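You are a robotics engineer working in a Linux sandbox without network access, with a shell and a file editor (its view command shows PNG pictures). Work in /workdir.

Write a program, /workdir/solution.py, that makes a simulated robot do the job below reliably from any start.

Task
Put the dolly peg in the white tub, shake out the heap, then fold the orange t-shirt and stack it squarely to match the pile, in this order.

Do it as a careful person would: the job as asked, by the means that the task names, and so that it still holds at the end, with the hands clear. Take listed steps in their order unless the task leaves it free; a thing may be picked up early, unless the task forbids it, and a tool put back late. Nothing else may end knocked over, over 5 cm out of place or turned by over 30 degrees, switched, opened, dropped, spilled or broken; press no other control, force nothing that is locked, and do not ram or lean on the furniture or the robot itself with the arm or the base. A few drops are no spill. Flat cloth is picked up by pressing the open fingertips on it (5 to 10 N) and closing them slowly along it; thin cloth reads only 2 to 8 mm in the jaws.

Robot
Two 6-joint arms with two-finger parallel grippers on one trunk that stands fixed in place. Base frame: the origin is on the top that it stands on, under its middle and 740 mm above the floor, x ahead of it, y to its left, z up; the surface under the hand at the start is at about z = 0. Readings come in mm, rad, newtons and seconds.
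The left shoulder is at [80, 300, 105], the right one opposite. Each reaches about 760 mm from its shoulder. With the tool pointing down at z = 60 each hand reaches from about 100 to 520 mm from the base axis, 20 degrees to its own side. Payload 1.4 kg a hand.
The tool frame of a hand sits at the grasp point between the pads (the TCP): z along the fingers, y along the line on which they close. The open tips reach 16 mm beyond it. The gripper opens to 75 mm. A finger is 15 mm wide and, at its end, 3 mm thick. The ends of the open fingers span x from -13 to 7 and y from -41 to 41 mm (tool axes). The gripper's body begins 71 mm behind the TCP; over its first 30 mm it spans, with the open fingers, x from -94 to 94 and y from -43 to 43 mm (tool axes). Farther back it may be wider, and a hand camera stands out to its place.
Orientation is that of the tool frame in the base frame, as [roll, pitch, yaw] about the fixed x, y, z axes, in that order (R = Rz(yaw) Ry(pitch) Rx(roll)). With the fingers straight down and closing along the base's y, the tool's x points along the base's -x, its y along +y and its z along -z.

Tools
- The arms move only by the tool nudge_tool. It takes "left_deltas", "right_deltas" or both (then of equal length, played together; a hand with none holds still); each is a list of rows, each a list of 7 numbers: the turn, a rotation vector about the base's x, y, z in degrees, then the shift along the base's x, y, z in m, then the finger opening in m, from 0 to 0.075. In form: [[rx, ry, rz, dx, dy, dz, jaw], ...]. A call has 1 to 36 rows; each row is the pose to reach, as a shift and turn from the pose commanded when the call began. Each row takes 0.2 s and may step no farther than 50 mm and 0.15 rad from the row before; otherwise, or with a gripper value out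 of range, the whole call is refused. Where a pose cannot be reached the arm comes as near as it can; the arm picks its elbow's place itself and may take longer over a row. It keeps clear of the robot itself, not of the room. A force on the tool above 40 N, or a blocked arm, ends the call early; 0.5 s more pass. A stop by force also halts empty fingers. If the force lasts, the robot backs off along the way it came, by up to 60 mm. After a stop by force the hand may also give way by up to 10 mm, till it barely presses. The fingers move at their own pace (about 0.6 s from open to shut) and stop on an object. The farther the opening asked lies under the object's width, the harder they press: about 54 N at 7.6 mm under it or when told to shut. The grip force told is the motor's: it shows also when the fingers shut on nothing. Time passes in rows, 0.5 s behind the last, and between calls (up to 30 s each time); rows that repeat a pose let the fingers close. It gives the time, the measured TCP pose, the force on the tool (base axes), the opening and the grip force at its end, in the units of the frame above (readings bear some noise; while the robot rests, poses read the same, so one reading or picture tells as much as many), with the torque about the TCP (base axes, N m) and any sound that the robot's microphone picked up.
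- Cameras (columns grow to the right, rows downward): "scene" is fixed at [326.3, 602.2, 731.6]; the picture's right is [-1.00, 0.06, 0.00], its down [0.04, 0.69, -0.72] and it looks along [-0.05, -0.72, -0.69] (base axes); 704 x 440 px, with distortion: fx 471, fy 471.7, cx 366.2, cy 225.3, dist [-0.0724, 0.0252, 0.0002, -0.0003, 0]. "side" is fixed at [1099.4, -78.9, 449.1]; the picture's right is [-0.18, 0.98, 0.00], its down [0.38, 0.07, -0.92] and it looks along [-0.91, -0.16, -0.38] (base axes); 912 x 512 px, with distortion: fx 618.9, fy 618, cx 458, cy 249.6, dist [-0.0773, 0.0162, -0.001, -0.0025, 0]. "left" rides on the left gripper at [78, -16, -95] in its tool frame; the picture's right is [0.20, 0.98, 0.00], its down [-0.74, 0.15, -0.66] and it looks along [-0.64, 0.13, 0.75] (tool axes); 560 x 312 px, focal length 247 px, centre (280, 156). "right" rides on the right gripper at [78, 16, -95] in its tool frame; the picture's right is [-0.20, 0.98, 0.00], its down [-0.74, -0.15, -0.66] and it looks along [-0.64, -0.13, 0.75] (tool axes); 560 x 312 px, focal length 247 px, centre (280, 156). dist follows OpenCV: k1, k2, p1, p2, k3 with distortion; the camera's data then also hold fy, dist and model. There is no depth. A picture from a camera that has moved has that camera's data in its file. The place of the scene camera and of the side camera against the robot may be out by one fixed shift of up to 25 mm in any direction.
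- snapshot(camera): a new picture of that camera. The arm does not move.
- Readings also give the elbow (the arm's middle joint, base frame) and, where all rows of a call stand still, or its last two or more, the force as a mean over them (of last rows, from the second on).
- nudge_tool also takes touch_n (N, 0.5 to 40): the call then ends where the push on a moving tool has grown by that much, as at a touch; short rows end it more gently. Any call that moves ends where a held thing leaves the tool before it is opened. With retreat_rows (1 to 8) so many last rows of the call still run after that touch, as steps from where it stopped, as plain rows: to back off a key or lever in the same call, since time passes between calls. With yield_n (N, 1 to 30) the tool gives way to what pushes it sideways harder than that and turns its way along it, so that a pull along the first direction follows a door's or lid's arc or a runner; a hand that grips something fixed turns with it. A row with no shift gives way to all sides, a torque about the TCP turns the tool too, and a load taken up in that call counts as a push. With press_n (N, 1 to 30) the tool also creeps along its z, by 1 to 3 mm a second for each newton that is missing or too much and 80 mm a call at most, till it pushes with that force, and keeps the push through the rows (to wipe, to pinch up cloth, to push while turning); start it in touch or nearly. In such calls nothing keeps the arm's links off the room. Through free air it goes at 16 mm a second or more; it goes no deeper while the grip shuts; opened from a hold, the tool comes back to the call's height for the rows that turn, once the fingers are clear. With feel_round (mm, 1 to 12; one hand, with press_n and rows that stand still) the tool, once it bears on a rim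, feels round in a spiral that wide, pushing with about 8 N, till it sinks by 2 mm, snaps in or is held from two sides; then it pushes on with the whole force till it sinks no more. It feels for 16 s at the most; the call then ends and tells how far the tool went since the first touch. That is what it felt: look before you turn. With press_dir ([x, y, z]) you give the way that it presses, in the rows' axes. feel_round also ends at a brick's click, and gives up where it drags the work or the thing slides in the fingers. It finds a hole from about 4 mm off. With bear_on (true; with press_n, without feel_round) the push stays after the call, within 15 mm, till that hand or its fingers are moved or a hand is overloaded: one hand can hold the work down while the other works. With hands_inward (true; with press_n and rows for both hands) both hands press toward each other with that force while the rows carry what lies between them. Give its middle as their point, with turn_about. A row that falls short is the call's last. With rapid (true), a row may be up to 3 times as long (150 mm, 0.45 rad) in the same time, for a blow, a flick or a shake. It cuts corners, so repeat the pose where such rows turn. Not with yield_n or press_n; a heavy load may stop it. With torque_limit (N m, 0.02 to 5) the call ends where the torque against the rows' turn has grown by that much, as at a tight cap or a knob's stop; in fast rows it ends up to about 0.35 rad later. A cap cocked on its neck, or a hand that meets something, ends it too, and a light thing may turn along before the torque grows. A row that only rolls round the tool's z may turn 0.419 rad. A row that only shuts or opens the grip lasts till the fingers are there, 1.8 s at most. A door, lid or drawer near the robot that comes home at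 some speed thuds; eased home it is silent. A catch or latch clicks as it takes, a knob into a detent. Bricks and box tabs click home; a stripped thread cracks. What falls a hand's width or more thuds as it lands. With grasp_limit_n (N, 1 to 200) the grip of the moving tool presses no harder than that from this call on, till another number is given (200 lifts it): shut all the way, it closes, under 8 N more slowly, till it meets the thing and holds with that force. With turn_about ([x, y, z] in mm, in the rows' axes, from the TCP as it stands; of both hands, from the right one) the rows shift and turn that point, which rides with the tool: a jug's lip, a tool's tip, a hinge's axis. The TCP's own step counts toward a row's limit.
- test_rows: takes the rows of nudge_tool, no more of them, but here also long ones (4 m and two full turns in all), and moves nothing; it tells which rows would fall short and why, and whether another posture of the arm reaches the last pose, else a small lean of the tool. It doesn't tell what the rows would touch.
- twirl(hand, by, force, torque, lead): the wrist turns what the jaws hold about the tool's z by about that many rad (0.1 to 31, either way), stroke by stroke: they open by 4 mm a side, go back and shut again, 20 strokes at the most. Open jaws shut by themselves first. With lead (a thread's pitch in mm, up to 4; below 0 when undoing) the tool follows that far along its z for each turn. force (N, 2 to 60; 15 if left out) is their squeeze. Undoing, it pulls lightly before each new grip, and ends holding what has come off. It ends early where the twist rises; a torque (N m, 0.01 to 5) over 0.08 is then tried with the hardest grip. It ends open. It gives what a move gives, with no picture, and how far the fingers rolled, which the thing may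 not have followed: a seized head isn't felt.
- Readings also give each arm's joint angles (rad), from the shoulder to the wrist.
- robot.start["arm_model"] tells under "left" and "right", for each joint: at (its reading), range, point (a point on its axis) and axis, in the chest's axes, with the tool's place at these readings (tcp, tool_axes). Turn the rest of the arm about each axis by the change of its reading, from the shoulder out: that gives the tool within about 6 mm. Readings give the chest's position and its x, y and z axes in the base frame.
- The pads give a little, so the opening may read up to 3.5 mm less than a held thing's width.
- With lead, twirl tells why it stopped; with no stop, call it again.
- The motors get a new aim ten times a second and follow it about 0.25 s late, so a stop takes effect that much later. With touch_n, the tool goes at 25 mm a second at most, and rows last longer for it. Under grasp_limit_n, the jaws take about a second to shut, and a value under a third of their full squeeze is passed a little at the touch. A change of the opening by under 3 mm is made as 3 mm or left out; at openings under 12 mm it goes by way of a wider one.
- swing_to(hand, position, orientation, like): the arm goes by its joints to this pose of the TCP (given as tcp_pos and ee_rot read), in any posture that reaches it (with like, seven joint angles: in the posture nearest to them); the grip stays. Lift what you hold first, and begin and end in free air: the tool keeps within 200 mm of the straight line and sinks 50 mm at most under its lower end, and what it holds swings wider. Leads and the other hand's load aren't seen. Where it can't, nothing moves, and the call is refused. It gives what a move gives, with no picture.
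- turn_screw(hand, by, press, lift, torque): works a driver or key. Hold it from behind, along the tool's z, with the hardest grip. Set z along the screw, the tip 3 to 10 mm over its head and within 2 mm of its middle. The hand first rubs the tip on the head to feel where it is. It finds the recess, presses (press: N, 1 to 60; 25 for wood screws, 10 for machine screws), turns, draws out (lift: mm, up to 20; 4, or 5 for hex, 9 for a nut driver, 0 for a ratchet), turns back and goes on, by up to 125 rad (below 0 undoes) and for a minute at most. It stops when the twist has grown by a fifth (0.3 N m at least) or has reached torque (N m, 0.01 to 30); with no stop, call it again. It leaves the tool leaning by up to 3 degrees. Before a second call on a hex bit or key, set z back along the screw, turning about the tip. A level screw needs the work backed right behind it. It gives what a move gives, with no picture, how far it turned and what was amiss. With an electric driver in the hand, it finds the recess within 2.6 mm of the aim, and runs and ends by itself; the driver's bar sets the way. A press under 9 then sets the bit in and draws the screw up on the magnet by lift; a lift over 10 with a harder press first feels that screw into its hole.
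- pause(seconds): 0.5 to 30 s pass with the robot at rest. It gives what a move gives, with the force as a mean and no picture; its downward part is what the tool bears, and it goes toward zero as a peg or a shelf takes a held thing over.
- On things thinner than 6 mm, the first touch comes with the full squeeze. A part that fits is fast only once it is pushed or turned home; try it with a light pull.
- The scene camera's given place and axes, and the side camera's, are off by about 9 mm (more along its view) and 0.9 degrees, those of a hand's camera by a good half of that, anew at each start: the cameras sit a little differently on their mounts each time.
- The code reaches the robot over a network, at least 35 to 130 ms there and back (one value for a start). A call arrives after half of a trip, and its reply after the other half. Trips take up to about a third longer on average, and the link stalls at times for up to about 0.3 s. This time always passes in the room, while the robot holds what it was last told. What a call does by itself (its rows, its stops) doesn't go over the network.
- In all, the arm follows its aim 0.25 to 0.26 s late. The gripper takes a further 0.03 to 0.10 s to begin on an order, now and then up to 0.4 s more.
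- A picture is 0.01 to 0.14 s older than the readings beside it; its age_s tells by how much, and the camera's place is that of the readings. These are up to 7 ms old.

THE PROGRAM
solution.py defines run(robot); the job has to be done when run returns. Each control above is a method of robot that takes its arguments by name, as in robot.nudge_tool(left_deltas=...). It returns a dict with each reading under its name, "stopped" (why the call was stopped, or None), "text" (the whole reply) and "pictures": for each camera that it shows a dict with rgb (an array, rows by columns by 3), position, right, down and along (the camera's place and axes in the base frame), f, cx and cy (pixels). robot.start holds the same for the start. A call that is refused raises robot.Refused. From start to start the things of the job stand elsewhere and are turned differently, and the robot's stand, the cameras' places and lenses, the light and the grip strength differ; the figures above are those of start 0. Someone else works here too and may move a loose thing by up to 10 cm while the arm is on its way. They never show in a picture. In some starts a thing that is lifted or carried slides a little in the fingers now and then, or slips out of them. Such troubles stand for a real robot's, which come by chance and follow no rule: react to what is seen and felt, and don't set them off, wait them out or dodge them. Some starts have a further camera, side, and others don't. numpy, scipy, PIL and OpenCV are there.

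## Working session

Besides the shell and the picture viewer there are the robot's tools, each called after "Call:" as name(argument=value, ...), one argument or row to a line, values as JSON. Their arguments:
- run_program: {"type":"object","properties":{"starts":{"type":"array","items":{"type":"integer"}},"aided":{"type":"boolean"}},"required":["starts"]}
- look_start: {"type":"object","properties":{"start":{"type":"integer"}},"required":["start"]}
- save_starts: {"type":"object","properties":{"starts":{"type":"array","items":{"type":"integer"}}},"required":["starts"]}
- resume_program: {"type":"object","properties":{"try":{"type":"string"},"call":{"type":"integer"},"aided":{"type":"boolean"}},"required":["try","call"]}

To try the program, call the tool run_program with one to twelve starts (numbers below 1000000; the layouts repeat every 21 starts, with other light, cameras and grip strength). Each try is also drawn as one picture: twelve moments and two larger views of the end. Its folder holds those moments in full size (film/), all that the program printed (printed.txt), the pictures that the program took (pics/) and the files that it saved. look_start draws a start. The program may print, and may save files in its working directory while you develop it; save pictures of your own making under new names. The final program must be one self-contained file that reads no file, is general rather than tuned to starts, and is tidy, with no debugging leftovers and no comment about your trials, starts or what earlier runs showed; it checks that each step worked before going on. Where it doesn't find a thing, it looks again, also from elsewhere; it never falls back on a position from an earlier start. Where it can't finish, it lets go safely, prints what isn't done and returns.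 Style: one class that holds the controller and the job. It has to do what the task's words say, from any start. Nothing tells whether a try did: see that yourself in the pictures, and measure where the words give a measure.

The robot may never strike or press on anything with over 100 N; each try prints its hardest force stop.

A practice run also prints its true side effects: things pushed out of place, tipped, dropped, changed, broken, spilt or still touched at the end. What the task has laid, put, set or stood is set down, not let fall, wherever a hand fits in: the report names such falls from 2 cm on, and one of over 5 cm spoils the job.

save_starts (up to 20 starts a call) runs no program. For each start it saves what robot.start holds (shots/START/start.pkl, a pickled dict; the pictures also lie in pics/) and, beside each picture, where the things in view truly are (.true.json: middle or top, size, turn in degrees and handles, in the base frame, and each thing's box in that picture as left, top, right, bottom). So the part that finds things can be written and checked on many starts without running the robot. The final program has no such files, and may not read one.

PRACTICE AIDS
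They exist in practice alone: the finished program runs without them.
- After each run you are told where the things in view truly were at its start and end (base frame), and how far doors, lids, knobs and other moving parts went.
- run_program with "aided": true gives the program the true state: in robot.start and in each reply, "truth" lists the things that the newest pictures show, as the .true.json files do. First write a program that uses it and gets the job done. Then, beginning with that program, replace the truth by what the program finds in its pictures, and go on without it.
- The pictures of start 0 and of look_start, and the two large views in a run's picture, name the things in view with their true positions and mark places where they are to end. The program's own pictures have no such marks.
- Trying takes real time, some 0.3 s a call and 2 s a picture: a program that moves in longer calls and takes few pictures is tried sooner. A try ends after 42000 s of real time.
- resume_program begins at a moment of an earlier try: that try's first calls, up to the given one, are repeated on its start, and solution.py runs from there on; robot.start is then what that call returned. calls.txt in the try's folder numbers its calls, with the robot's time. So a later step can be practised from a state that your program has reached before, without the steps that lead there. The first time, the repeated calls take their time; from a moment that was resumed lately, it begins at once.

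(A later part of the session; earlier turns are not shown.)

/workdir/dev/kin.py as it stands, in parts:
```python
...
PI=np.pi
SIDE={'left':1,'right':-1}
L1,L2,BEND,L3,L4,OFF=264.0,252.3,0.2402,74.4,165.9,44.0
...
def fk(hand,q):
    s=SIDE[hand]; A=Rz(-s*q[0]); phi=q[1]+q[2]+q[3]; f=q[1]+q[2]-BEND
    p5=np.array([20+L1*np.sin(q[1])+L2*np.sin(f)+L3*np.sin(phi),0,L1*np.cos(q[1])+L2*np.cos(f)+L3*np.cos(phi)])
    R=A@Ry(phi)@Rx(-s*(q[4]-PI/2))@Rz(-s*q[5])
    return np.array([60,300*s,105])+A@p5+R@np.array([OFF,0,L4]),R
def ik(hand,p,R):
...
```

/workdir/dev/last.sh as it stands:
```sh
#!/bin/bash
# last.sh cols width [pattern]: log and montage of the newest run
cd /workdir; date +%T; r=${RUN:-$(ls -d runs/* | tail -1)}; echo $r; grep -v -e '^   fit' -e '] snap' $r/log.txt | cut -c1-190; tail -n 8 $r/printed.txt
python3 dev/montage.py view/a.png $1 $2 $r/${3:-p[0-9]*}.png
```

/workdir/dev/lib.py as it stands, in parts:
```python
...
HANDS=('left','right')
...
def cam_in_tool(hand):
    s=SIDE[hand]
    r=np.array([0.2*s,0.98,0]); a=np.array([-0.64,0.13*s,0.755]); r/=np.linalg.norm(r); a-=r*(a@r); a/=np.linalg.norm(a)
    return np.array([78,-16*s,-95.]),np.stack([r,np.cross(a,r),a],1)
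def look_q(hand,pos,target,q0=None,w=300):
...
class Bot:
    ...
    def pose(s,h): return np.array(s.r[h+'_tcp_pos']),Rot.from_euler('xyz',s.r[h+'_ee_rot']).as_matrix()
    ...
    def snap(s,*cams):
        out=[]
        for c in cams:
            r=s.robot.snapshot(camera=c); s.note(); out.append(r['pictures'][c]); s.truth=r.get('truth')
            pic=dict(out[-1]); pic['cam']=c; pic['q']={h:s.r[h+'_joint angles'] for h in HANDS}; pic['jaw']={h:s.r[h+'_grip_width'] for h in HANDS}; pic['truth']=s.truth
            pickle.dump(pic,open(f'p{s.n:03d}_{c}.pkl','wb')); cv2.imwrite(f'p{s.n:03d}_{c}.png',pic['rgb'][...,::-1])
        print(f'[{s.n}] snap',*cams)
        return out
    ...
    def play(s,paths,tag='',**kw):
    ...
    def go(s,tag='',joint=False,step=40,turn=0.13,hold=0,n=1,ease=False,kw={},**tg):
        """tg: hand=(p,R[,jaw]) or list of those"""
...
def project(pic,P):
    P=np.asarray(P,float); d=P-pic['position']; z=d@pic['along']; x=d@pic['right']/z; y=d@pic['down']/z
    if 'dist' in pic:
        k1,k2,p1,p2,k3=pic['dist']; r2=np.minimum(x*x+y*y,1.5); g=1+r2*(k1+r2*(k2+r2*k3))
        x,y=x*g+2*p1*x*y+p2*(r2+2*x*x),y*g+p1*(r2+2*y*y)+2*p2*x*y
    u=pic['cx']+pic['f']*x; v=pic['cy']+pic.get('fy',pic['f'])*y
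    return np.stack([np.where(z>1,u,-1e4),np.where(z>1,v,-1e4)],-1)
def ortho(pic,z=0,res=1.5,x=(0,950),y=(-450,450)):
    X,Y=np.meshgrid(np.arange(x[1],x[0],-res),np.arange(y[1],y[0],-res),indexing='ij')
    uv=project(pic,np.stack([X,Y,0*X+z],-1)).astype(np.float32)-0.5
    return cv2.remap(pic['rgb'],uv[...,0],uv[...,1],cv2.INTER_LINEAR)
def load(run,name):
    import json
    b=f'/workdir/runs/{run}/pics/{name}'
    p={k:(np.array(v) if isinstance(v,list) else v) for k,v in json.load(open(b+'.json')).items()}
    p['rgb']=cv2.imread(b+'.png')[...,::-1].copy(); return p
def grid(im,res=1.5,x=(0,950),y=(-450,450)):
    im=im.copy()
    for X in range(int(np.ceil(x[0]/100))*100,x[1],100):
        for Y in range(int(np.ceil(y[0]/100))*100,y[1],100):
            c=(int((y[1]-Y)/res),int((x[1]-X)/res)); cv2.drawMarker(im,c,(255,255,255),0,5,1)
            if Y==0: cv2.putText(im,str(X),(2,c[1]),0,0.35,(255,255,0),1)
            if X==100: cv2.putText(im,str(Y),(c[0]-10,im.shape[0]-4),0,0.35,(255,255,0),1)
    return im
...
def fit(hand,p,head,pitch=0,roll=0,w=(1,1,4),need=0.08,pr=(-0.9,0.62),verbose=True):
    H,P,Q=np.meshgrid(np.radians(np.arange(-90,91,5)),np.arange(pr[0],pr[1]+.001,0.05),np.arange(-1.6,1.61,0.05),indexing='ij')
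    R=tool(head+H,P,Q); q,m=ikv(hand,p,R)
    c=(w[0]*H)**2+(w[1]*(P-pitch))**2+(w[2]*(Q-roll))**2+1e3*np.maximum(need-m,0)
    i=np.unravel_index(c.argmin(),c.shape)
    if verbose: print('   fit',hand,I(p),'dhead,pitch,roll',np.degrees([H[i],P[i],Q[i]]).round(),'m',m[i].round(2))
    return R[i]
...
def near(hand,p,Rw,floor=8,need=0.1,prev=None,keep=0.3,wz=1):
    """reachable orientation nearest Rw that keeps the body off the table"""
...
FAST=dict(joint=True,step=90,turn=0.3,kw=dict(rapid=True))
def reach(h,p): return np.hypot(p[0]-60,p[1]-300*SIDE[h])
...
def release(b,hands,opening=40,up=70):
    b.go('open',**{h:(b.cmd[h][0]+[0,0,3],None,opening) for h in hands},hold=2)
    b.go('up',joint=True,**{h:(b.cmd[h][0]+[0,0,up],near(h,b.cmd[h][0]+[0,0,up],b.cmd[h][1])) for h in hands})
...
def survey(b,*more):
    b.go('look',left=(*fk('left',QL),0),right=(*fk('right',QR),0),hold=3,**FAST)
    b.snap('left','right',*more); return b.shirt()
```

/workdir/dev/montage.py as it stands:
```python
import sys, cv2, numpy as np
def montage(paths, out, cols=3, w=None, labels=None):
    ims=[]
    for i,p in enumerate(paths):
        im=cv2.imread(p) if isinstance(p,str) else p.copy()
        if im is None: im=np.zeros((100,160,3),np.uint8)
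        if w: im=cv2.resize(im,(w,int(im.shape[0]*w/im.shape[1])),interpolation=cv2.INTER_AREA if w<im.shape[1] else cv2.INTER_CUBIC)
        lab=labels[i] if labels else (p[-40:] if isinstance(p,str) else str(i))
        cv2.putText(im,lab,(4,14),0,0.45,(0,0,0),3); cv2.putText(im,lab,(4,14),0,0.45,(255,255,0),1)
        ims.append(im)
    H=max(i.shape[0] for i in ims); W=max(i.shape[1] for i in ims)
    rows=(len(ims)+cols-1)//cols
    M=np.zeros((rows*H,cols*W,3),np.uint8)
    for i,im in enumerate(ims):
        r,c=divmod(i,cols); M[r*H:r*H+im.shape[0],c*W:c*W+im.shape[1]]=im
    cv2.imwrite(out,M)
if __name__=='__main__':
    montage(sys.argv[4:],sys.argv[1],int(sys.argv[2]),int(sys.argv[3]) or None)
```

View /workdir/view/a.png

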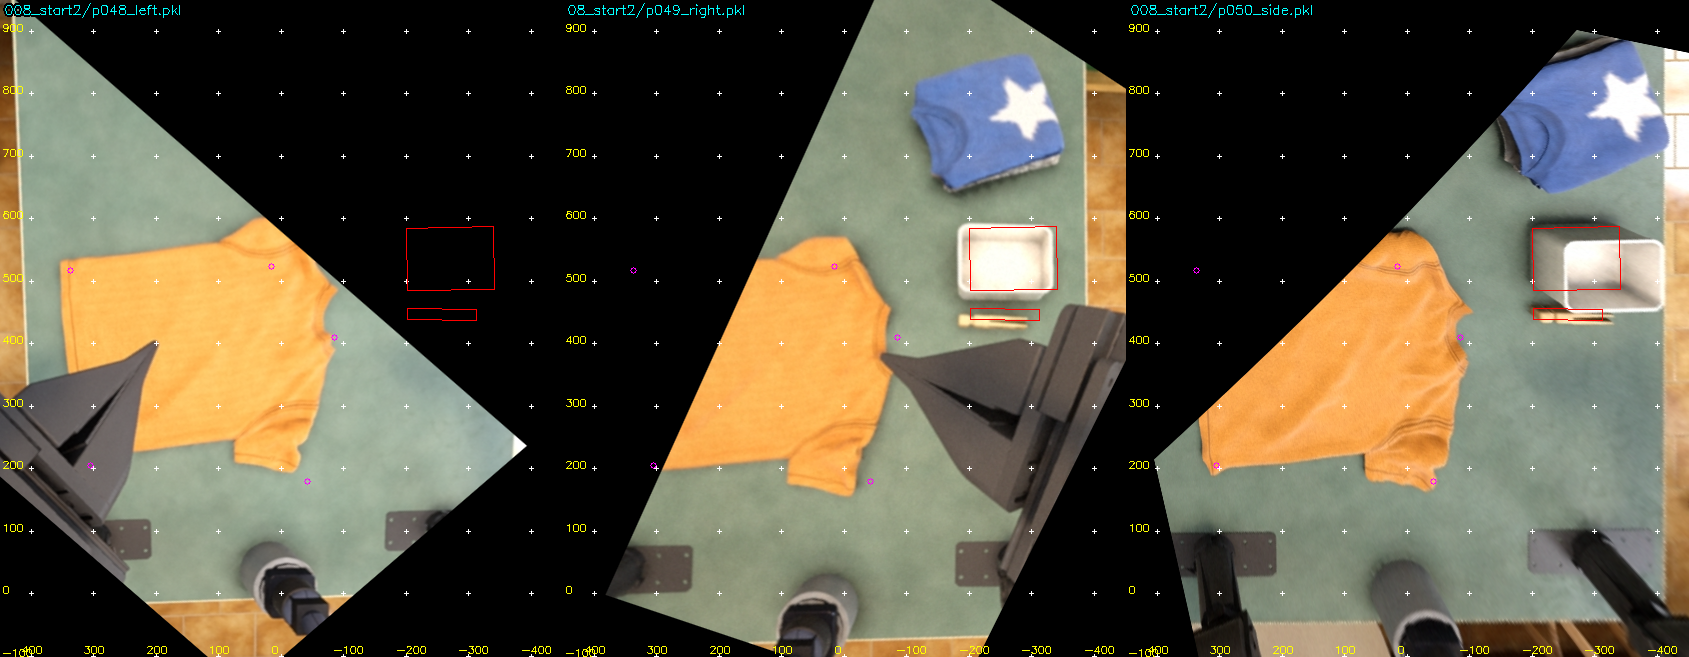

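```bash
cd /workdir; cat >> dev/lib.py <<'EOF'
def V(*a): return np.array(a,float)
def scoop(b,T,opening=36,z=0,pitch=0.0):
    """T: hand -> (xy, inward unit vector, head); the inner finger stays at xy"""
    P={h:V(*T[h][0],16.+z) for h in T}; D={h:V(*T[h][1],0) for h in T}
    S={h:P[h]-D[h]*opening/2 for h in T}; R={h:fit(h,S[h],T[h][2],pitch,need=0.12) for h in T}
    b.go('over',**{h:(S[h]+[0,0,50],near(h,S[h]+[0,0,50],R[h],need=0.06),opening) for h in T},**FAST)
    b.go('down',joint=True,step=25,hold=1,**{h:(S[h]-[0,0,8+z],R[h]) for h in T})
    tg={}
    for h in T:
        m=b.pose(h)[0]; c=b.cmd[h][0].copy(); c[2]=m[2]-(5+reach(h,m)/36); c[:2]+=np.clip(S[h][:2]-m[:2],-8,8); tg[h]=c
    b.play({h:[(tg[h]+[0,0,dz]+D[h]*(opening-j)/2,R[h],j) for dz,j in ((1,opening),(0,opening*0.7),(-1,opening*0.35),(0,0),(0,0))] for h in T},'pinch')
def arc(b,tag,ends,height,zend=24,us=(0.12,0.3,0.5,0.7,0.88,1),Rw=None,step=25):
    W={}
    for h,e in ends.items():
        a=b.pose(h)[0]; R0=b.cmd[h][1]; prev=b.cmd[h]; W[h]=[]
        for u in us:
            p=a+(V(*e,zend)-a)*u; p[2]+=height[h]*(1-abs(2*u-1)**1.6)
            prev=(p,near(h,p,R0 if Rw is None else Rw(h,u),prev=ik(h,*prev),keep=0.1)); W[h].append(prev)
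    b.go(tag,joint=True,step=step,hold=1,**W)
EOF
cat > solution.py <<'EOF'
import sys; sys.path.insert(0,'/workdir/dev')
from lib import *
def run(robot):
    b=Bot(robot,('008_start2',50))
    H=V(361,321); N=V(399,-86); u=(H-N)/np.linalg.norm(H-N); v=V(u[1],-u[0]); L=409
    P=lambda s,t:N+s*u+t*v
    a=np.arctan2(u[1],u[0])
    for sg,(s1,t1) in ((1,(85,166)),(-1,(120,192))):
        scoop(b,{'left':(P(L-35,sg*136),-sg*v,a),'right':(P(s1,sg*t1),-sg*v,a+PI)})
        b.snap('left','right')
        arc(b,'fold',{'left':P(L-32,sg*(196-136)),'right':P(s1-3,sg*(196-t1))},{'left':35,'right':60},zend=28)
        b.snap('side')
        release(b,HANDS,30,60)
        if sg==1: b.snap('side')
    survey(b,'side')
EOF
python3 dev/mock.py 2 008_start2 50; cat /tmp/mock_start2/log.txt | grep -e fit -e '!!'
```

```text
   fit left (518,301,16) dhead,pitch,roll [0. 0. 0.] m 0.32
   fit right (574,16,16) dhead,pitch,roll [-30.  34.   6.] m 0.15
   fit left (211,272,16) dhead,pitch,roll [0. 0. 0.] m 0.52
   fit right (179,14,16) dhead,pitch,roll [0. 0. 0.] m 0.55mock ok 2 24 s
```

Call:
resume_program(
  try="008_start2",
  call=50,
  aided=true,
)

```text
start 2: the program ran to its end; ended at 114 s after 23 calls; force stops 0; side effects: none; picture: runs/009_start2/film.png
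truly, at the start (base frame, mm): dolly peg middle [447.0, -257.0, 9.0], turned -1.0 degrees; dolly tub top [536.0, -271.0, 4.0], turned 1.0 degrees; orange t-shirt middle [254.0, -203.0, 32.0], its own corners (two of the hem, then the upper outer ends) [[250.0, -124.0, 1.0], [259.0, -196.0, 1.0], [156.0, -252.0, 1.0], [331.0, -148.0, 1.0]], the middle of its top edge [232.0, -287.0, 5.0], 21% lying open; white tub middle [536.0, -271.0, 23.0], turned 1.0 degrees; folded blue t-shirt middle [763.0, -242.0, 31.0], turned 20.0 degrees; folded white t-shirt middle [769.0, -239.0, 10.0], turned 17.0 degrees
truly, at the end (base frame, mm): dolly peg middle [447.0, -257.0, 9.0], turned -1.0 degrees; dolly tub top [536.0, -271.0, 4.0], turned 1.0 degrees; orange t-shirt middle [396.0, 115.0, 8.0], its own corners (two of the hem, then the upper outer ends) [[248.0, 327.0, 20.0], [430.0, 335.0, 24.0], [519.0, 36.0, 1.0], [356.0, 30.0, 29.0]], the middle of its top edge [418.0, -79.0, 3.0], 69% lying open; white tub middle [536.0, -271.0, 23.0], turned 1.0 degrees
```

```bash
cd /workdir; dev/last.sh 4 460
```

```text
19:28:18
runs/009_start2
[51] over t=89.8 real=3  |l (516,300,66) e(-2,0,0) F(-5,0,-2) w=36.4 |r (565,21,58) e(-9,5,-8) F(-7,-3,-2) w=36.7
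[52] down t=91.2 real=7  |l (513,301,20) e(-5,1,12) F(4,-2,8) w=36.4 |r (575,25,23) e(1,10,15) F(-4,-2,2) w=36.4
[53] pinch t=93.2 real=23  |l (510,300,20) e(6,1,18) F(5,-1,9) w=2.8 |r (571,28,18) e(16,22,17) F(6,4,5) w=0.0
[56] fold t=96.7 real=45  |l (428,299,25) e(4,4,-3) F(6,0,2) w=2.8 |r (427,4,19) e(6,5,-9) F(4,2,3) w=0.0
[58] open t=97.9 real=55  |l (423,299,26) e(0,4,-5) F(3,0,1) w=29.7 |r (430,5,22) e(9,7,-9) F(4,0,1) w=30.0
[59] up t=98.9 real=61  |l (428,299,77) e(5,4,-14) F(0,0,-1) w=29.7 |r (426,3,70) e(5,5,-21) F(0,-1,-2) w=30.0
[61] over t=101.1 real=66  |l (213,275,66) e(2,3,0) F(3,0,1) w=35.8 |r (172,19,57) e(-7,5,-9) F(-2,-4,-2) w=36.1
[62] down t=102.4 real=71  |l (209,275,20) e(-2,3,13) F(-1,-1,16) w=35.3 |r (171,20,21) e(-8,6,13) F(-1,3,14) w=36.1
[63] pinch t=104.0 real=81  |l (224,277,19) e(-7,6,7) F(-4,-2,10) w=0.0 |r (191,20,20) e(-14,10,14) F(-5,-4,11) w=1.1
[66] fold t=107.3 real=102  |l (295,286,25) e(-9,2,-3) F(-4,-1,0) w=0.0 |r (377,38,25) e(-7,8,-3) F(-5,-6,-1) w=1.1
[68] open t=108.5 real=111  |l (299,285,27) e(-6,1,-4) F(-3,0,-1) w=30.0 |r (379,40,27) e(-5,10,-4) F(-4,-7,-1) w=30.0
[69] up t=109.5 real=117  |l (307,284,81) e(3,0,-10) F(-2,0,-2) w=30.0 |r (380,38,62) e(-5,8,-29) F(-1,0,-1) w=30.0
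[70] look t=113.5 real=122  |l (342,273,334) e(2,2,-13) F(-1,-2,-3) w=0.0 |r (338,-165,345) e(2,7,-10) F(2,0,4) w=0.0
    own (248,327,20) (430,335,24) (519,36,1) (356,30,29) neck (418,-79,3) open 0.69 top 45.0 box (292,-56,6) (569,-2,18) (468,338,2) (235,326,5)
```

View /workdir/view/a.png

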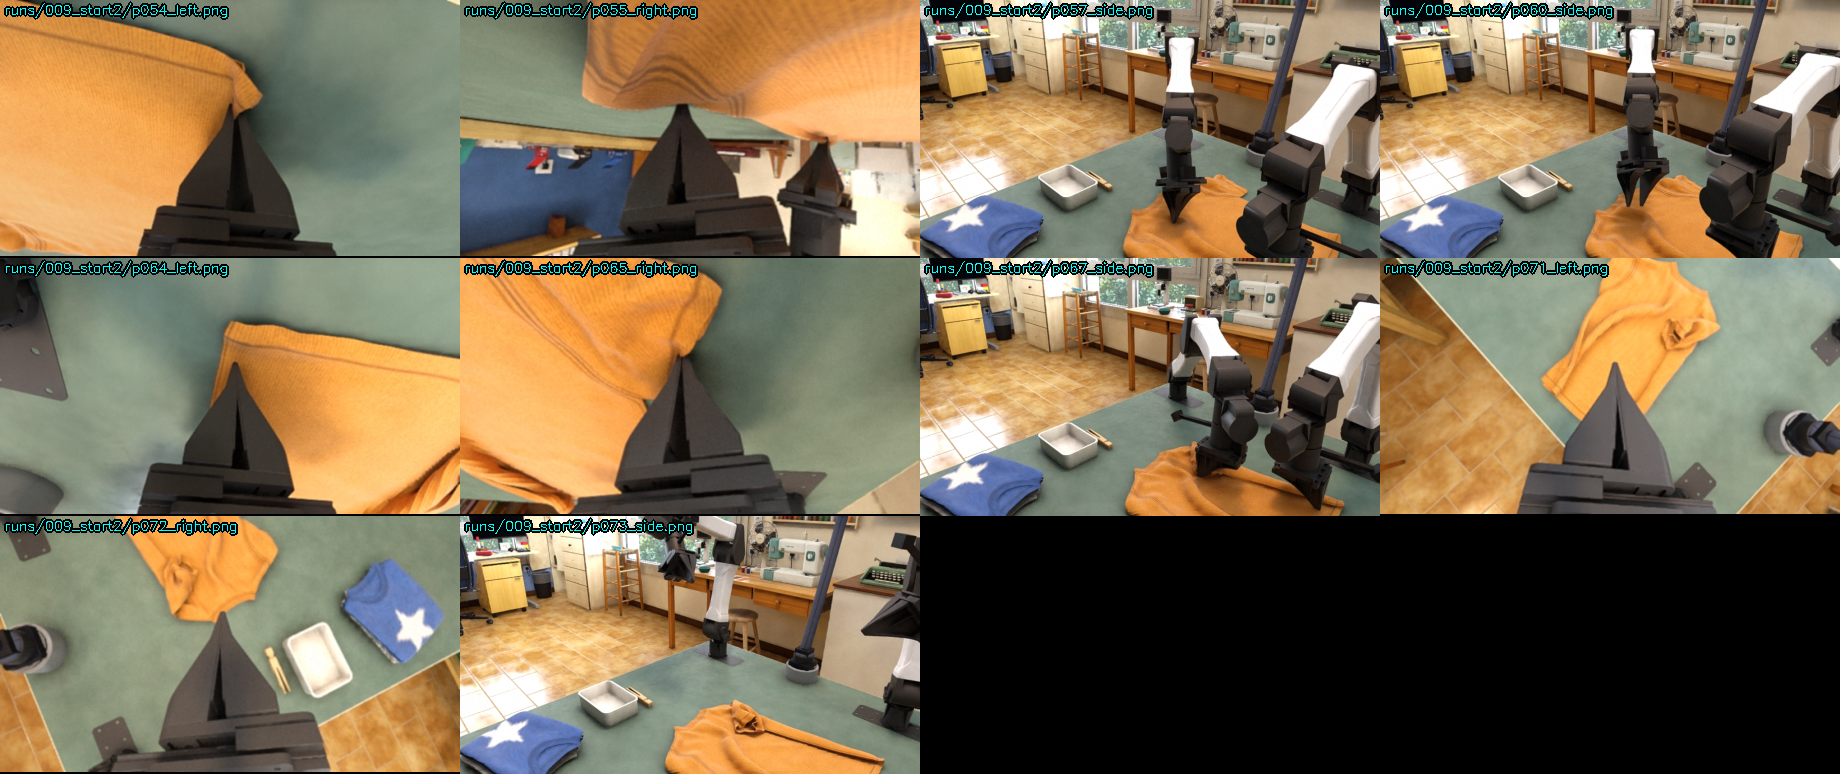

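```bash
cd /workdir; python3 - <<'EOF'
import sys; sys.path.insert(0,'dev')
from lib import *
from montage import montage
out=[]
for cam in ('scene','side'):
    S=[]
    for i in range(40):
        p=pickle.load(open(f'shots/{i}/start.pkl','rb'))['pictures'][cam]
        o=ortho(p,0,2,(-150,1300),(-500,500)).astype(np.float32); o[o.sum(2)==0]=np.nan; S.append(o)
    out.append(grid(np.nan_to_num(np.nanmedian(np.array(S,np.float16),0)).astype(np.uint8),2,(-150,1300),(-500,500))[...,::-1])
montage(out,'view/a.png',2,None,['scene','side'])
EOF
cat > solution.py <<'EOF'
import sys; sys.path.insert(0,'/workdir/dev')
from lib import *
def run(robot):
    b=Bot(robot); rng=np.random.default_rng(1)
    for k in range(22):
        T={}
        for h in HANDS:
            s=SIDE[h]
            while True:
                pos=rng.uniform([200,130,230],[560,380,540])*[1,s,1]; tg=rng.uniform([60,-50,0],[450,330,0])*[1,s,1]
                sg=rng.choice([-1,1]); q=look_q(h,pos,tg,[0,0.2,1.0,1.3,PI/2-0.6*sg,1.6*sg])
                p,R=fk(h,q); t,C=cam_in_tool(h); d=tg-(p+R@t)
                if p[2]>190 and s*p[1]>140 and (R@C[:,2])@d/np.linalg.norm(d)>0.97 and (R@C)[2,2]<-0.75: break
            T[h]=(p,R,0 if k%4 else 75)
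        b.go('look',hold=4,**T,**FAST)
        b.snap('left','right')
EOF
python3 dev/mock.py 2
```

```text
<stdin>:10: RuntimeWarning: All-NaN slice encountered
mock ok 2 77 s
```

View /workdir/view/a.png

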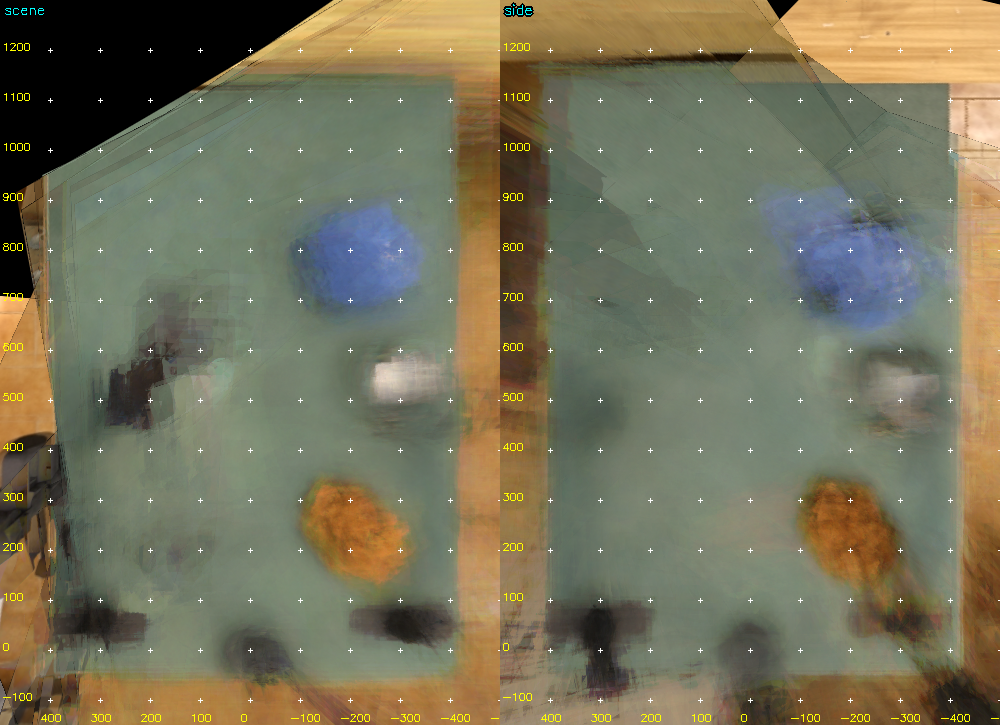

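Call:
run_program(
  starts=[2,7,8,19],
  aided=true,
)

```text
start 2: the program ran to its end; ended at 82 s after 66 calls; force stops 0; side effects: none; picture: runs/010_start2/film.png
truly, at the start (base frame, mm): dolly peg middle [447.0, -257.0, 9.0], turned -1.0 degrees; dolly tub top [536.0, -271.0, 4.0], turned 1.0 degrees; orange t-shirt middle [254.0, -203.0, 32.0], its own corners (two of the hem, then the upper outer ends) [[250.0, -124.0, 1.0], [259.0, -196.0, 1.0], [156.0, -252.0, 1.0], [331.0, -148.0, 1.0]], the middle of its top edge [232.0, -287.0, 5.0], 21% lying open; white tub middle [536.0, -271.0, 23.0], turned 1.0 degrees; folded blue t-shirt middle [763.0, -242.0, 31.0], turned 20.0 degrees; folded white t-shirt middle [769.0, -239.0, 10.0], turned 17.0 degrees
truly, at the end (base frame, mm): dolly peg middle [447.0, -257.0, 9.0], turned -1.0 degrees; dolly tub top [536.0, -271.0, 4.0], turned 1.0 degrees; orange t-shirt middle [254.0, -203.0, 32.0], its own corners (two of the hem, then the upper outer ends) [[250.0, -124.0, 1.0], [259.0, -196.0, 1.0], [156.0, -252.0, 1.0], [331.0, -148.0, 1.0]], the middle of its top edge [232.0, -287.0, 5.0], 21% lying open; white tub middle [536.0, -271.0, 23.0], turned 1.0 degrees

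start 7: the program ran to its end; ended at 89 s after 66 calls; force stops 0; side effects: none; picture: runs/010_start7/film.png
truly, at the start (base frame, mm): dolly peg middle [435.0, -298.0, 9.0], turned -18.0 degrees; dolly tub top [536.0, -287.0, 4.0], turned 0.0 degrees; orange t-shirt middle [254.0, -203.0, 32.0], its own corners (two of the hem, then the upper outer ends) [[250.0, -124.0, 1.0], [259.0, -196.0, 1.0], [156.0, -252.0, 1.0], [331.0, -148.0, 1.0]], the middle of its top edge [232.0, -287.0, 5.0], 21% lying open; white tub middle [536.0, -287.0, 23.0], turned 0.0 degrees; folded blue t-shirt middle [745.0, -189.0, 31.0], turned 17.0 degrees; folded white t-shirt middle [749.0, -187.0, 10.0], turned 14.0 degrees
truly, at the end (base frame, mm): dolly peg middle [435.0, -298.0, 9.0], turned -18.0 degrees; dolly tub top [536.0, -287.0, 4.0], turned 0.0 degrees; orange t-shirt middle [254.0, -203.0, 32.0], its own corners (two of the hem, then the upper outer ends) [[250.0, -124.0, 1.0], [259.0, -196.0, 1.0], [156.0, -252.0, 1.0], [331.0, -148.0, 1.0]], the middle of its top edge [232.0, -287.0, 5.0], 21% lying open; white tub middle [536.0, -287.0, 23.0], turned 0.0 degrees

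start 8: the program ran to its end; ended at 85 s after 66 calls; force stops 0; side effects: none; picture: runs/010_start8/film.png
truly, at the start (base frame, mm): dolly peg middle [446.0, -225.0, 9.0], turned 15.0 degrees; dolly tub top [552.0, -299.0, 4.0], turned -3.0 degrees; orange t-shirt middle [254.0, -203.0, 32.0], its own corners (two of the hem, then the upper outer ends) [[250.0, -124.0, 1.0], [259.0, -196.0, 1.0], [156.0, -252.0, 1.0], [331.0, -148.0, 1.0]], the middle of its top edge [232.0, -287.0, 5.0], 21% lying open; white tub middle [552.0, -299.0, 23.0], turned -3.0 degrees; folded blue t-shirt middle [770.0, -216.0, 31.0], turned 27.0 degrees; folded white t-shirt middle [781.0, -214.0, 10.0], turned 24.0 degrees
truly, at the end (base frame, mm): dolly peg middle [446.0, -225.0, 9.0], turned 15.0 degrees; dolly tub top [552.0, -299.0, 4.0], turned -3.0 degrees; orange t-shirt middle [254.0, -203.0, 32.0], its own corners (two of the hem, then the upper outer ends) [[250.0, -124.0, 1.0], [259.0, -196.0, 1.0], [156.0, -252.0, 1.0], [331.0, -148.0, 1.0]], the middle of its top edge [232.0, -287.0, 5.0], 21% lying open; white tub middle [552.0, -299.0, 23.0], turned -3.0 degrees

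start 19: the program ran to its end; ended at 89 s after 66 calls; force stops 0; side effects: none; picture: runs/010_start19/film.png
truly, at the start (base frame, mm): dolly peg middle [450.0, -277.0, 9.0], turned 3.0 degrees; dolly tub top [542.0, -281.0, 4.0], turned -7.0 degrees; orange t-shirt middle [254.0, -203.0, 32.0], its own corners (two of the hem, then the upper outer ends) [[250.0, -124.0, 1.0], [259.0, -196.0, 1.0], [156.0, -252.0, 1.0], [331.0, -148.0, 1.0]], the middle of its top edge [232.0, -287.0, 5.0], 21% lying open; white tub middle [542.0, -281.0, 23.0], turned -7.0 degrees; folded blue t-shirt middle [756.0, -229.0, 31.0], turned -7.0 degrees; folded white t-shirt middle [770.0, -232.0, 10.0], turned -9.0 degrees
truly, at the end (base frame, mm): dolly peg middle [450.0, -277.0, 9.0], turned 3.0 degrees; dolly tub top [542.0, -281.0, 4.0], turned -7.0 degrees; orange t-shirt middle [254.0, -203.0, 32.0], its own corners (two of the hem, then the upper outer ends) [[250.0, -124.0, 1.0], [259.0, -196.0, 1.0], [156.0, -252.0, 1.0], [331.0, -148.0, 1.0]], the middle of its top edge [232.0, -287.0, 5.0], 21% lying open; white tub middle [542.0, -281.0, 23.0], turned -7.0 degrees
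```

```bash
cd /workdir; cat > dev/ov.py <<'EOF'
import sys,glob; sys.path.insert(0,'/workdir/dev')
from lib import *
from montage import montage
def P(f): return pickle.load(open(f,'rb'))
def overlay(pic):
    im=pic['rgb'][...,::-1].copy()
    polys=[[(-50,-410),(-50,410),(1150,410),(1150,-410)]]+[[(24,200*s),(24,400*s),(96,400*s),(96,200*s)] for s in(1,-1)]
    for poly in polys:
        poly=np.array(poly,float)
        for a,c in zip(poly,np.roll(poly,1,0)):
            n=int(np.linalg.norm(a-c)/12); pts=np.c_[np.linspace(a,c,n),np.zeros(n)]
            for u,v in project(pic,pts):
                if 0<=u<im.shape[1] and 0<=v<im.shape[0]: im[int(v),int(u)]=(255,0,255)
    return im
if __name__=='__main__':
    fs=sys.argv[2:]; montage([overlay(P(f)) for f in fs],'/workdir/view/a.png',int(sys.argv[1]),None,[f[-24:] for f in fs])
EOF
python3 dev/ov.py 3 runs/010_start7/p00[2358]*.pkl runs/010_start8/p00[69]*.pkl runs/010_start19/p01[124]*.pkl
```

```text
(no output)
```

View /workdir/view/a.png

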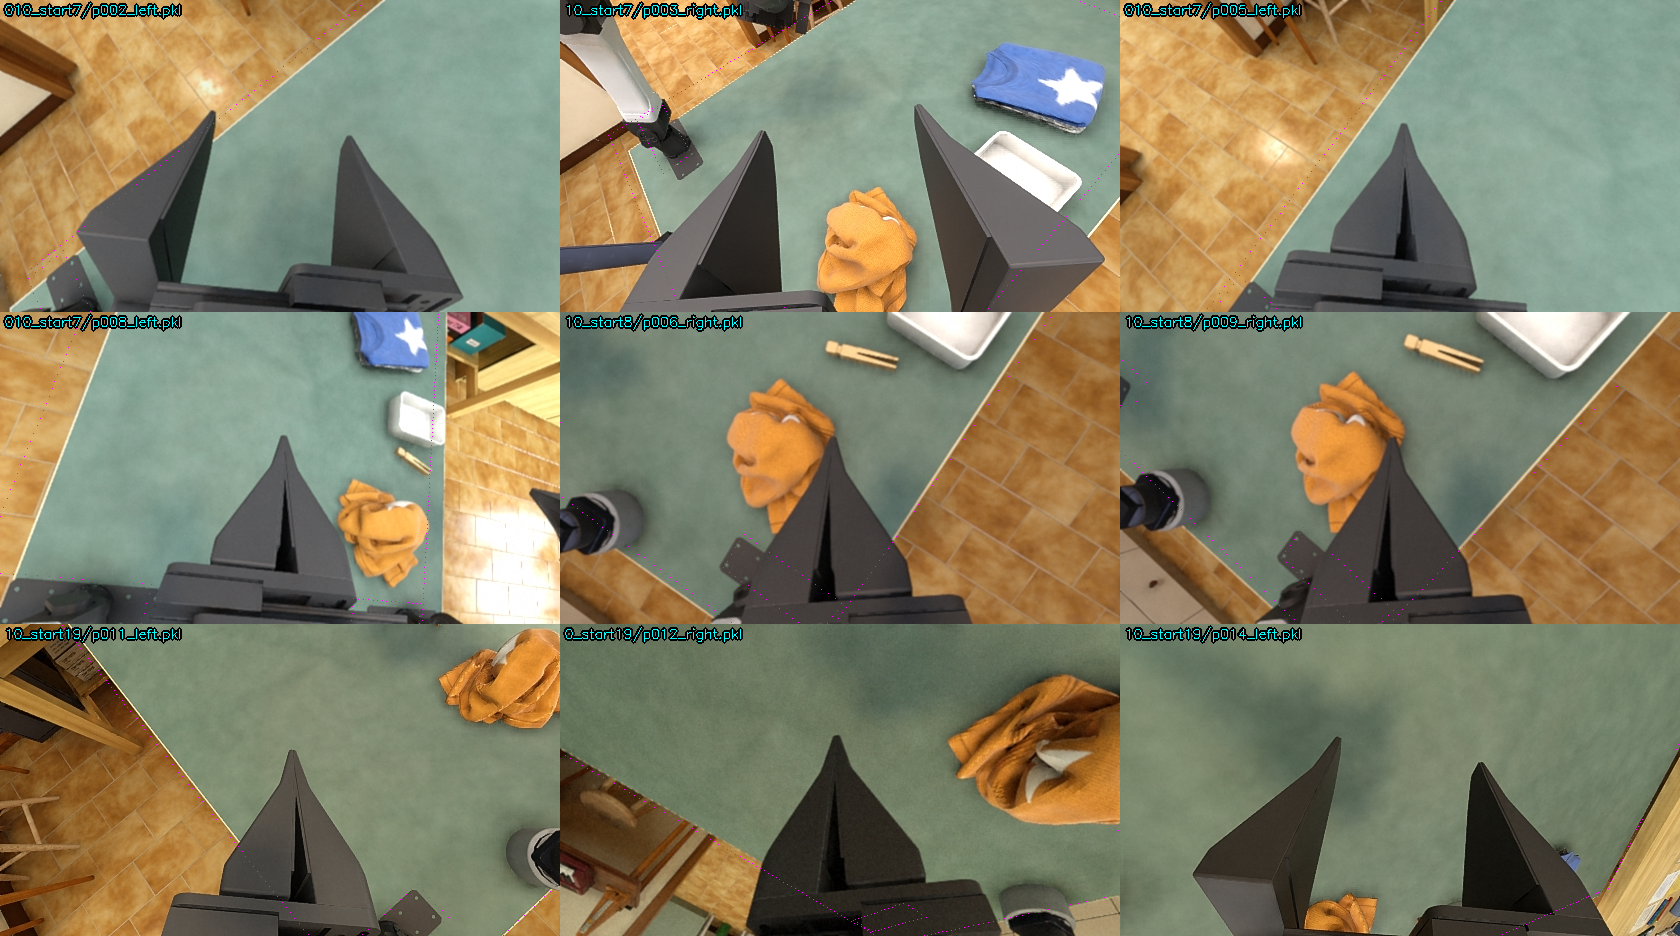

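```bash
cd /workdir; cat > dev/cal.py <<'EOF'
import sys,glob; sys.path.insert(0,'/workdir/dev')
from lib import *
from ov import P
from scipy.ndimage import map_coordinates
def greenness(rgb):
    f=cv2.GaussianBlur(rgb.astype(np.float32),(0,0),0.8); return (f[...,1]-f[...,0])/(f.sum(2)+30)
LINES=[((-50,-410),(1150,-410),(0,-1)),((-50,410),(1150,410),(0,1)),((-50,-410),(-50,410),(-1,0))]
def edges(pic):
    rgb=cv2.GaussianBlur(pic['rgb'].astype(np.float32),(0,0),0.6); g=greenness(pic['rgb']); H,W=g.shape
    lvl=np.median(g[g>0.02]); out=[]
    for li,(a,c,n) in enumerate(LINES):
        pts=np.c_[np.linspace(a,c,200),np.zeros(200)]; uv=project(pic,pts); uo=project(pic,pts+[*n,0])
        t=np.gradient(uv,axis=0); ok=(uv[:,0]>-25)&(uv[:,0]<W+25)&(uv[:,1]>-25)&(uv[:,1]<H+25)
        if ok.sum()<5: continue
        A,B=uv[ok][[0,-1]]; d=(B-A)/np.linalg.norm(B-A); nr=V(-d[1],d[0]); nr*=np.sign(nr@(uo-uv)[ok][0])
        s=np.arange(0,np.linalg.norm(B-A),4.); k=np.arange(-32,32.1,0.5)
        S=A+s[:,None,None]*d+k[None,:,None]*nr
        prof=map_coordinates(g,[S[...,1]-.5,S[...,0]-.5],order=1,cval=np.nan)
        red=map_coordinates(rgb[...,0],[S[...,1]-.5,S[...,0]-.5],order=1,cval=np.nan)
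        cand=[]
        for i in range(len(s)):
            p=prof[i]; r=red[i]
            for j in np.nonzero((p[:-1]>lvl*0.35)&(p[1:]<=lvl*0.35))[0]:
                if j<12 or j>len(k)-12: continue
                if p[j-11:j-4].min()>lvl*0.5 and p[j+5:j+11].max()<-0.02 and r[j:j+6].max()>r[j-10:j-5].mean()+15:
                    dr=np.diff(r[j-4:j+5]); m=np.clip(dr,0,None)**2; cand.append((s[i],k[j-4]+0.25+0.5*(m*np.arange(8)).sum()/m.sum()))
        if len(cand)<8: continue
        c=np.array(cand); best=None; rng=np.random.default_rng(0)
        for _ in range(60):
            i,j=rng.choice(len(c),2,False)
            if abs(c[i,0]-c[j,0])<15: continue
            m=(c[j,1]-c[i,1])/(c[j,0]-c[i,0]); inl=np.abs(c[:,1]-c[i,1]-m*(c[:,0]-c[i,0]))<1
            if abs(m)<0.2 and (best is None or inl.sum()>best.sum()): best=inl
        if best is None or best.sum()<10: continue
        c=c[best]; f=np.polyfit(c[:,0],c[:,1],1); e=np.array([c[:,0].mean()-c[:,0].std(),c[:,0].mean()+c[:,0].std()])
        for x in e: out.append((li,*(A+x*d+np.polyval(f,x)*nr),len(c),np.std(c[:,1]-np.polyval(f,c[:,0]))))
    return out
if __name__=='__main__':
    D={}
    for r in sorted(glob.glob('/workdir/runs/010_*')):
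        for f in sorted(glob.glob(r+'/p0*.pkl')):
            pic=P(f); e=edges(pic); del pic['rgb']; pic['edges']=e; D.setdefault((r[-7:],pic['cam']),[]).append(pic)
    pickle.dump(D,open('/workdir/dev/cal.pkl','wb'))
    for k,v in D.items(): print(k,[len(p['edges'])//2 for p in v],np.mean([e[4] for p in v for e in p['edges']]))
EOF
python3 dev/cal.py
cat > dev/cal2.py <<'EOF'
import sys; sys.path.insert(0,'/workdir/dev')
from cal import *
D=pickle.load(open('/workdir/dev/cal.pkl','rb'))
def Q(p): return np.delete(np.array(p['q'][p['cam']]),2)
def frame(p):
    return np.array(p['position']),np.stack([p['right'],p['down'],p['along']],1)
def lineres(c,C,p,T):
    out=[]
    for li,u,v,n,sd in p['edges']:
        A=[V(0,T[0],0),V(0,T[1],0),V(T[2],0,0)][li]; d=[V(1,0,0),V(1,0,0),V(0,1,0)][li]
        l=C.T@np.cross(A-c,d); l/=np.hypot(l[0],l[1]); out.append(l@V(u-280,v-156,247))
    return out
def axes(h,q):
    out=[]
    for i in range(6):
        e=np.zeros(6); e[i]=1e-5; p0,R0=fk(h,q); p1,R1=fk(h,q+e); out.append((Rot.from_matrix(R1@R0.T).as_rotvec()/1e-5,(p1-p0)/1e-5))
    return out
def torque(h,q):
    def U(q):
        p,R=fk(h,q); f=q[1]+q[2]-BEND; z1=L1*np.cos(q[1]); z2=z1+L2*np.cos(f); z3=z2+L3*np.cos(q[1:4].sum())
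        return 9.81e-3*(1.2*z1/2+1.0*(z1+z2)/2+0.45*z2+0.4*z3+0.7*(p+R@V(-35,0,-100))[2])
    return np.array([-(U(q+1e-5*e)-U(q))/1e-5 for e in np.eye(6)])
def model(p,x,mode):
    h=p['cam']; q=Q(p); c,C=frame(p); p0,R0=fk(h,q); dq=x[6:12].copy()
    if 'tau' not in p: p['tau']=torque(h,q)
    if mode>=1: dq=dq+x[12:18]*p['tau']/V(1,5,4,1.2,0.6,0.2)
    if mode>=2: dq=dq+x[18:24]*np.tanh(p['tau']/V(1,.2,.2,.05,.05,.03))
    p1,R1=fk(h,q+dq)
    t=R0.T@(c-p0)+x[3:6]; K=Rot.from_rotvec(x[:3]).as_matrix()@R0.T@C
    return p1+R1@t,R1@K
if __name__=='__main__':
  for k,v in D.items():
    print(k,'raw',np.sqrt(np.mean(np.concatenate([lineres(*frame(p),p,(-410,410,-50)) for p in v])**2)).round(2))
    for mode in (0,1,2):
        sg=np.r_[[.015]*3,[4]*3,[.03]*6,[.02]*6,[.01]*6,[8]*3]
        def res(x,prior=True):
            r=np.concatenate([lineres(*model(p,x,mode),p,V(-410,410,-50)+x[24:]) for p in v])
            return np.r_[r/0.7,x/sg] if prior else r
        x=least_squares(res,np.zeros(27),x_scale=sg,loss='soft_l1').x; r=res(x,False)
        print('  ',mode,'rms %.2f med %.2f'%(np.sqrt(np.mean(r**2)),np.median(abs(r))),'cam',np.degrees(x[:3]).round(1),x[3:6].round(),'dq',np.degrees(x[6:12]).round(1),*(['sag',np.degrees(x[13:18]).round(1)] if mode else []),*(['play',np.degrees(x[19:24]).round(1)] if mode>1 else []),x[24:].round())
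EOF
python3 dev/cal2.py
```

```text
('start19', 'left') [1, 1, 2, 2, 0, 2, 1, 2, 1, 2, 1, 1, 1, 2, 1, 1, 1, 1, 1, 2, 2, 2] 0.1544228877458424
('start19', 'right') [2, 2, 2, 2, 2, 2, 2, 2, 2, 2, 1, 1, 1, 2, 3, 1, 2, 2, 2, 1, 1, 2] 0.15167109311018195
('_start2', 'left') [1, 1, 0, 1, 0, 1, 1, 1, 1, 1, 0, 0, 1, 1, 1, 1, 1, 1, 1, 2, 1, 2] 0.15655188279783547
('_start2', 'right') [3, 2, 2, 2, 2, 2, 2, 2, 2, 1, 1, 2, 0, 2, 3, 1, 2, 2, 2, 1, 1, 2] 0.16830752138952043
('_start7', 'left') [1, 1, 1, 2, 0, 2, 1, 2, 1, 1, 1, 1, 1, 1, 1, 1, 1, 1, 1, 2, 2, 2] 0.11891625448586446
('_start7', 'right') [2, 2, 2, 2, 2, 2, 2, 2, 2, 2, 1, 2, 1, 2, 2, 2, 2, 2, 2, 1, 1, 2] 0.15058957779132312
('_start8', 'left') [1, 1, 2, 2, 0, 2, 1, 2, 1, 3, 1, 1, 1, 2, 1, 1, 1, 2, 1, 2, 2, 3] 0.14279363906189887
('_start8', 'right') [3, 2, 2, 2, 2, 2, 3, 2, 2, 1, 1, 2, 1, 2, 3, 0, 2, 2, 1, 0, 1, 2] 0.11961212199597188
('start19', 'left') raw 6.69
   0 rms 0.66 med 0.33 cam [-0.  -0.2  0.1] [-1. -5.  0.] dq [-0.5 -0.3 -0.4  0.7 -0.8  1.3] [ -9. -12.  -5.]
   1 rms 0.38 med 0.28 cam [ 0.  -0.3  0.1] [-3. -6. -0.] dq [-0.2 -0.5  0.1 -0.2 -0.7  1.6] sag [-0.1  0.6  0.3 -0.4 -2.3] [ -2. -15.  -6.]
   2 rms 0.34 med 0.25 cam [ 0.1 -0.2  0.1] [-2. -6. -1.] dq [-0.1 -0.3  0.2 -0.2 -0.7  1.6] sag [-0.2  0.4  0.1 -0.8 -0.2] play [-0.   0.   0.   0.3 -0.5] [ -4. -15.  -6.]
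('start19', 'right') raw 4.43
   0 rms 0.80 med 0.46 cam [0.1 0.1 0.3] [-10.  -0.   0.] dq [ 0.   0.  -0.6  0.1 -0.2  1.7] [-7. -8. -6.]
   1 rms 0.56 med 0.30 cam [0.  0.1 0.4] [-10.  -2.  -1.] dq [ 0.1 -0.3 -3.1 -0.3 -0.1  1.6] sag [ 0.   2.4  0.6 -0.2  0.1] [-6. -9. -4.]
   2 rms 0.57 med 0.28 cam [0.  0.1 0.4] [-9. -1. -1.] dq [ 0.1 -0.3 -2.1 -0.3 -0.1  1.6] sag [-0.   1.7  0.6 -0.4 -0. ] play [ 0.2 -0.2  0.   0.1  0.1] [-6. -8. -5.]
('_start2', 'left') raw 16.65
   0 rms 0.41 med 0.25 cam [-0.5 -0.1  0.6] [ 6. -5. -9.] dq [-0.2  0.2  0.2  3.8 -0.1 -1. ] [ -1. -10. -11.]
   1 rms 0.29 med 0.20 cam [-0.5 -0.4  0.6] [  7.  -5. -10.] dq [-0.2 -0.2  0.6  3.5 -0.  -1. ] sag [ 0.2 -0.   0.7 -0.1 -0.4] [  1.  -9. -13.]
   2 rms 0.27 med 0.20 cam [-0.6 -0.4  0.6] [ 6. -5. -9.] dq [-0.3 -0.3  0.5  3.6 -0.1 -1.1] sag [ 0.2  0.1  0.4  0.2 -0.1] play [-0.   0.1  0.  -0.3 -0.2] [  3.  -9. -13.]
('_start2', 'right') raw 10.13
   0 rms 1.12 med 0.65 cam [-0.1 -0.5 -0.4] [ 3.  2. -8.] dq [ 0.7  0.5 -1.5  0.   2.  -0.8] [ -8. -14.  -3.]
   1 rms 0.79 med 0.41 cam [-0.1 -0.5 -0.5] [  4.   3. -12.] dq [ 0.8  0.5 -5.3 -0.4  2.2 -0.9] sag [-0.2  3.3  0.4 -0.7  0.3] [-10.  -9.  -3.]
   2 rms 0.79 med 0.42 cam [-0.1 -0.7 -0.5] [  4.   4. -10.] dq [ 0.8  0.3 -3.5 -0.1  2.3 -0.8] sag [-0.3  1.6  0.2 -0.5 -0. ] play [ 0.3 -0.2  0.  -0.3  0.1] [-10.  -9.  -3.]
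('_start7', 'left') raw 13.63
   0 rms 0.71 med 0.31 cam [0.1 0.  0.4] [-0. -2. -6.] dq [-0.  -1.   0.9  0.9  1.4 -0.9] [-1. -8. -6.]
   1 rms 0.55 med 0.35 cam [ 0.2 -0.3  0.4] [ 0. -1. -8.] dq [ 0.2 -0.8  0.7  0.1  1.5 -0.8] sag [-0.3  0.9  0.2 -0.6 -0.9] [ 2. -9. -8.]
   2 rms 0.49 med 0.28 cam [ 0.2 -0.1  0.4] [ 1. -2. -8.] dq [ 0.3 -0.7  0.5  0.4  1.5 -0.7] sag [-0.1  0.7  0.2 -0.8 -0.2] play [-0.1  0.1 -0.   0.3 -0.5] [  1. -10. -10.]
('_start7', 'right') raw 11.71
   0 rms 1.26 med 0.69 cam [ 0.2 -0.2  0.5] [-6. -1.  6.] dq [-0.3  0.1 -0.5  1.8 -1.9  2.1] [ -2.   1. -15.]
   1 rms 1.04 med 0.47 cam [ 0.  -0.2  0.6] [-5. -3.  2.] dq [-0.2  0.3 -2.2  1.1 -1.7  1.8] sag [-0.2  1.7  0.6 -0.8  0.2] [ -4.   1. -15.]
   2 rms 1.05 med 0.46 cam [ 0.  -0.2  0.6] [-5. -3.  2.] dq [-0.2  0.2 -1.6  1.1 -1.7  1.8] sag [-0.2  1.4  0.6 -0.9 -0. ] play [ 0.1 -0.1  0.   0.1  0.1] [ -4.   2. -16.]
('_start8', 'left') raw 10.85
   0 rms 0.74 med 0.52 cam [ 0.1 -0.6 -0.6] [ 4.  2. -9.] dq [-0.3 -0.2 -0.4 -0.6 -0.8  1.7] [ -6. -14.   1.]
   1 rms 0.52 med 0.27 cam [ 0.1 -0.8 -0.6] [ 2.  2. -9.] dq [-0.1 -0.7  0.4 -1.6 -0.7  2. ] sag [-0.   0.5  0.1 -0.5 -3.1] [  0. -16.  -0.]
   2 rms 0.50 med 0.24 cam [ 0.1 -0.9 -0.6] [ 2.  2. -9.] dq [-0.  -0.6  0.5 -1.6 -0.7  2. ] sag [-0.   0.6 -0.  -0.6 -0.3] play [-0.1  0.  -0.  -0.  -0.6] [  1. -17.  -0.]
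('_start8', 'right') raw 10.19
   0 rms 0.99 med 0.43 cam [ 0.8 -0.  -0. ] [-4.  5.  4.] dq [ 0.5  0.3 -1.9 -1.5  1.   3. ] [-6. -5.  5.]
   1 rms 0.95 med 0.43 cam [ 0.7 -0.1  0.1] [-4.  4.  1.] dq [ 0.5  0.2 -1.9 -2.2  1.1  2.8] sag [-0.   0.6  0.2 -0.6  0.2] [-7. -7.  6.]
   2 rms 0.94 med 0.42 cam [ 0.7 -0.1  0.1] [-2.  4.  0.] dq [ 0.5  0.3 -1.5 -2.4  1.1  2.8] sag [-0.   0.4  0.3 -1.   0. ] play [-0.  -0.1  0.   0.3  0.1] [-7. -5.  6.]
```

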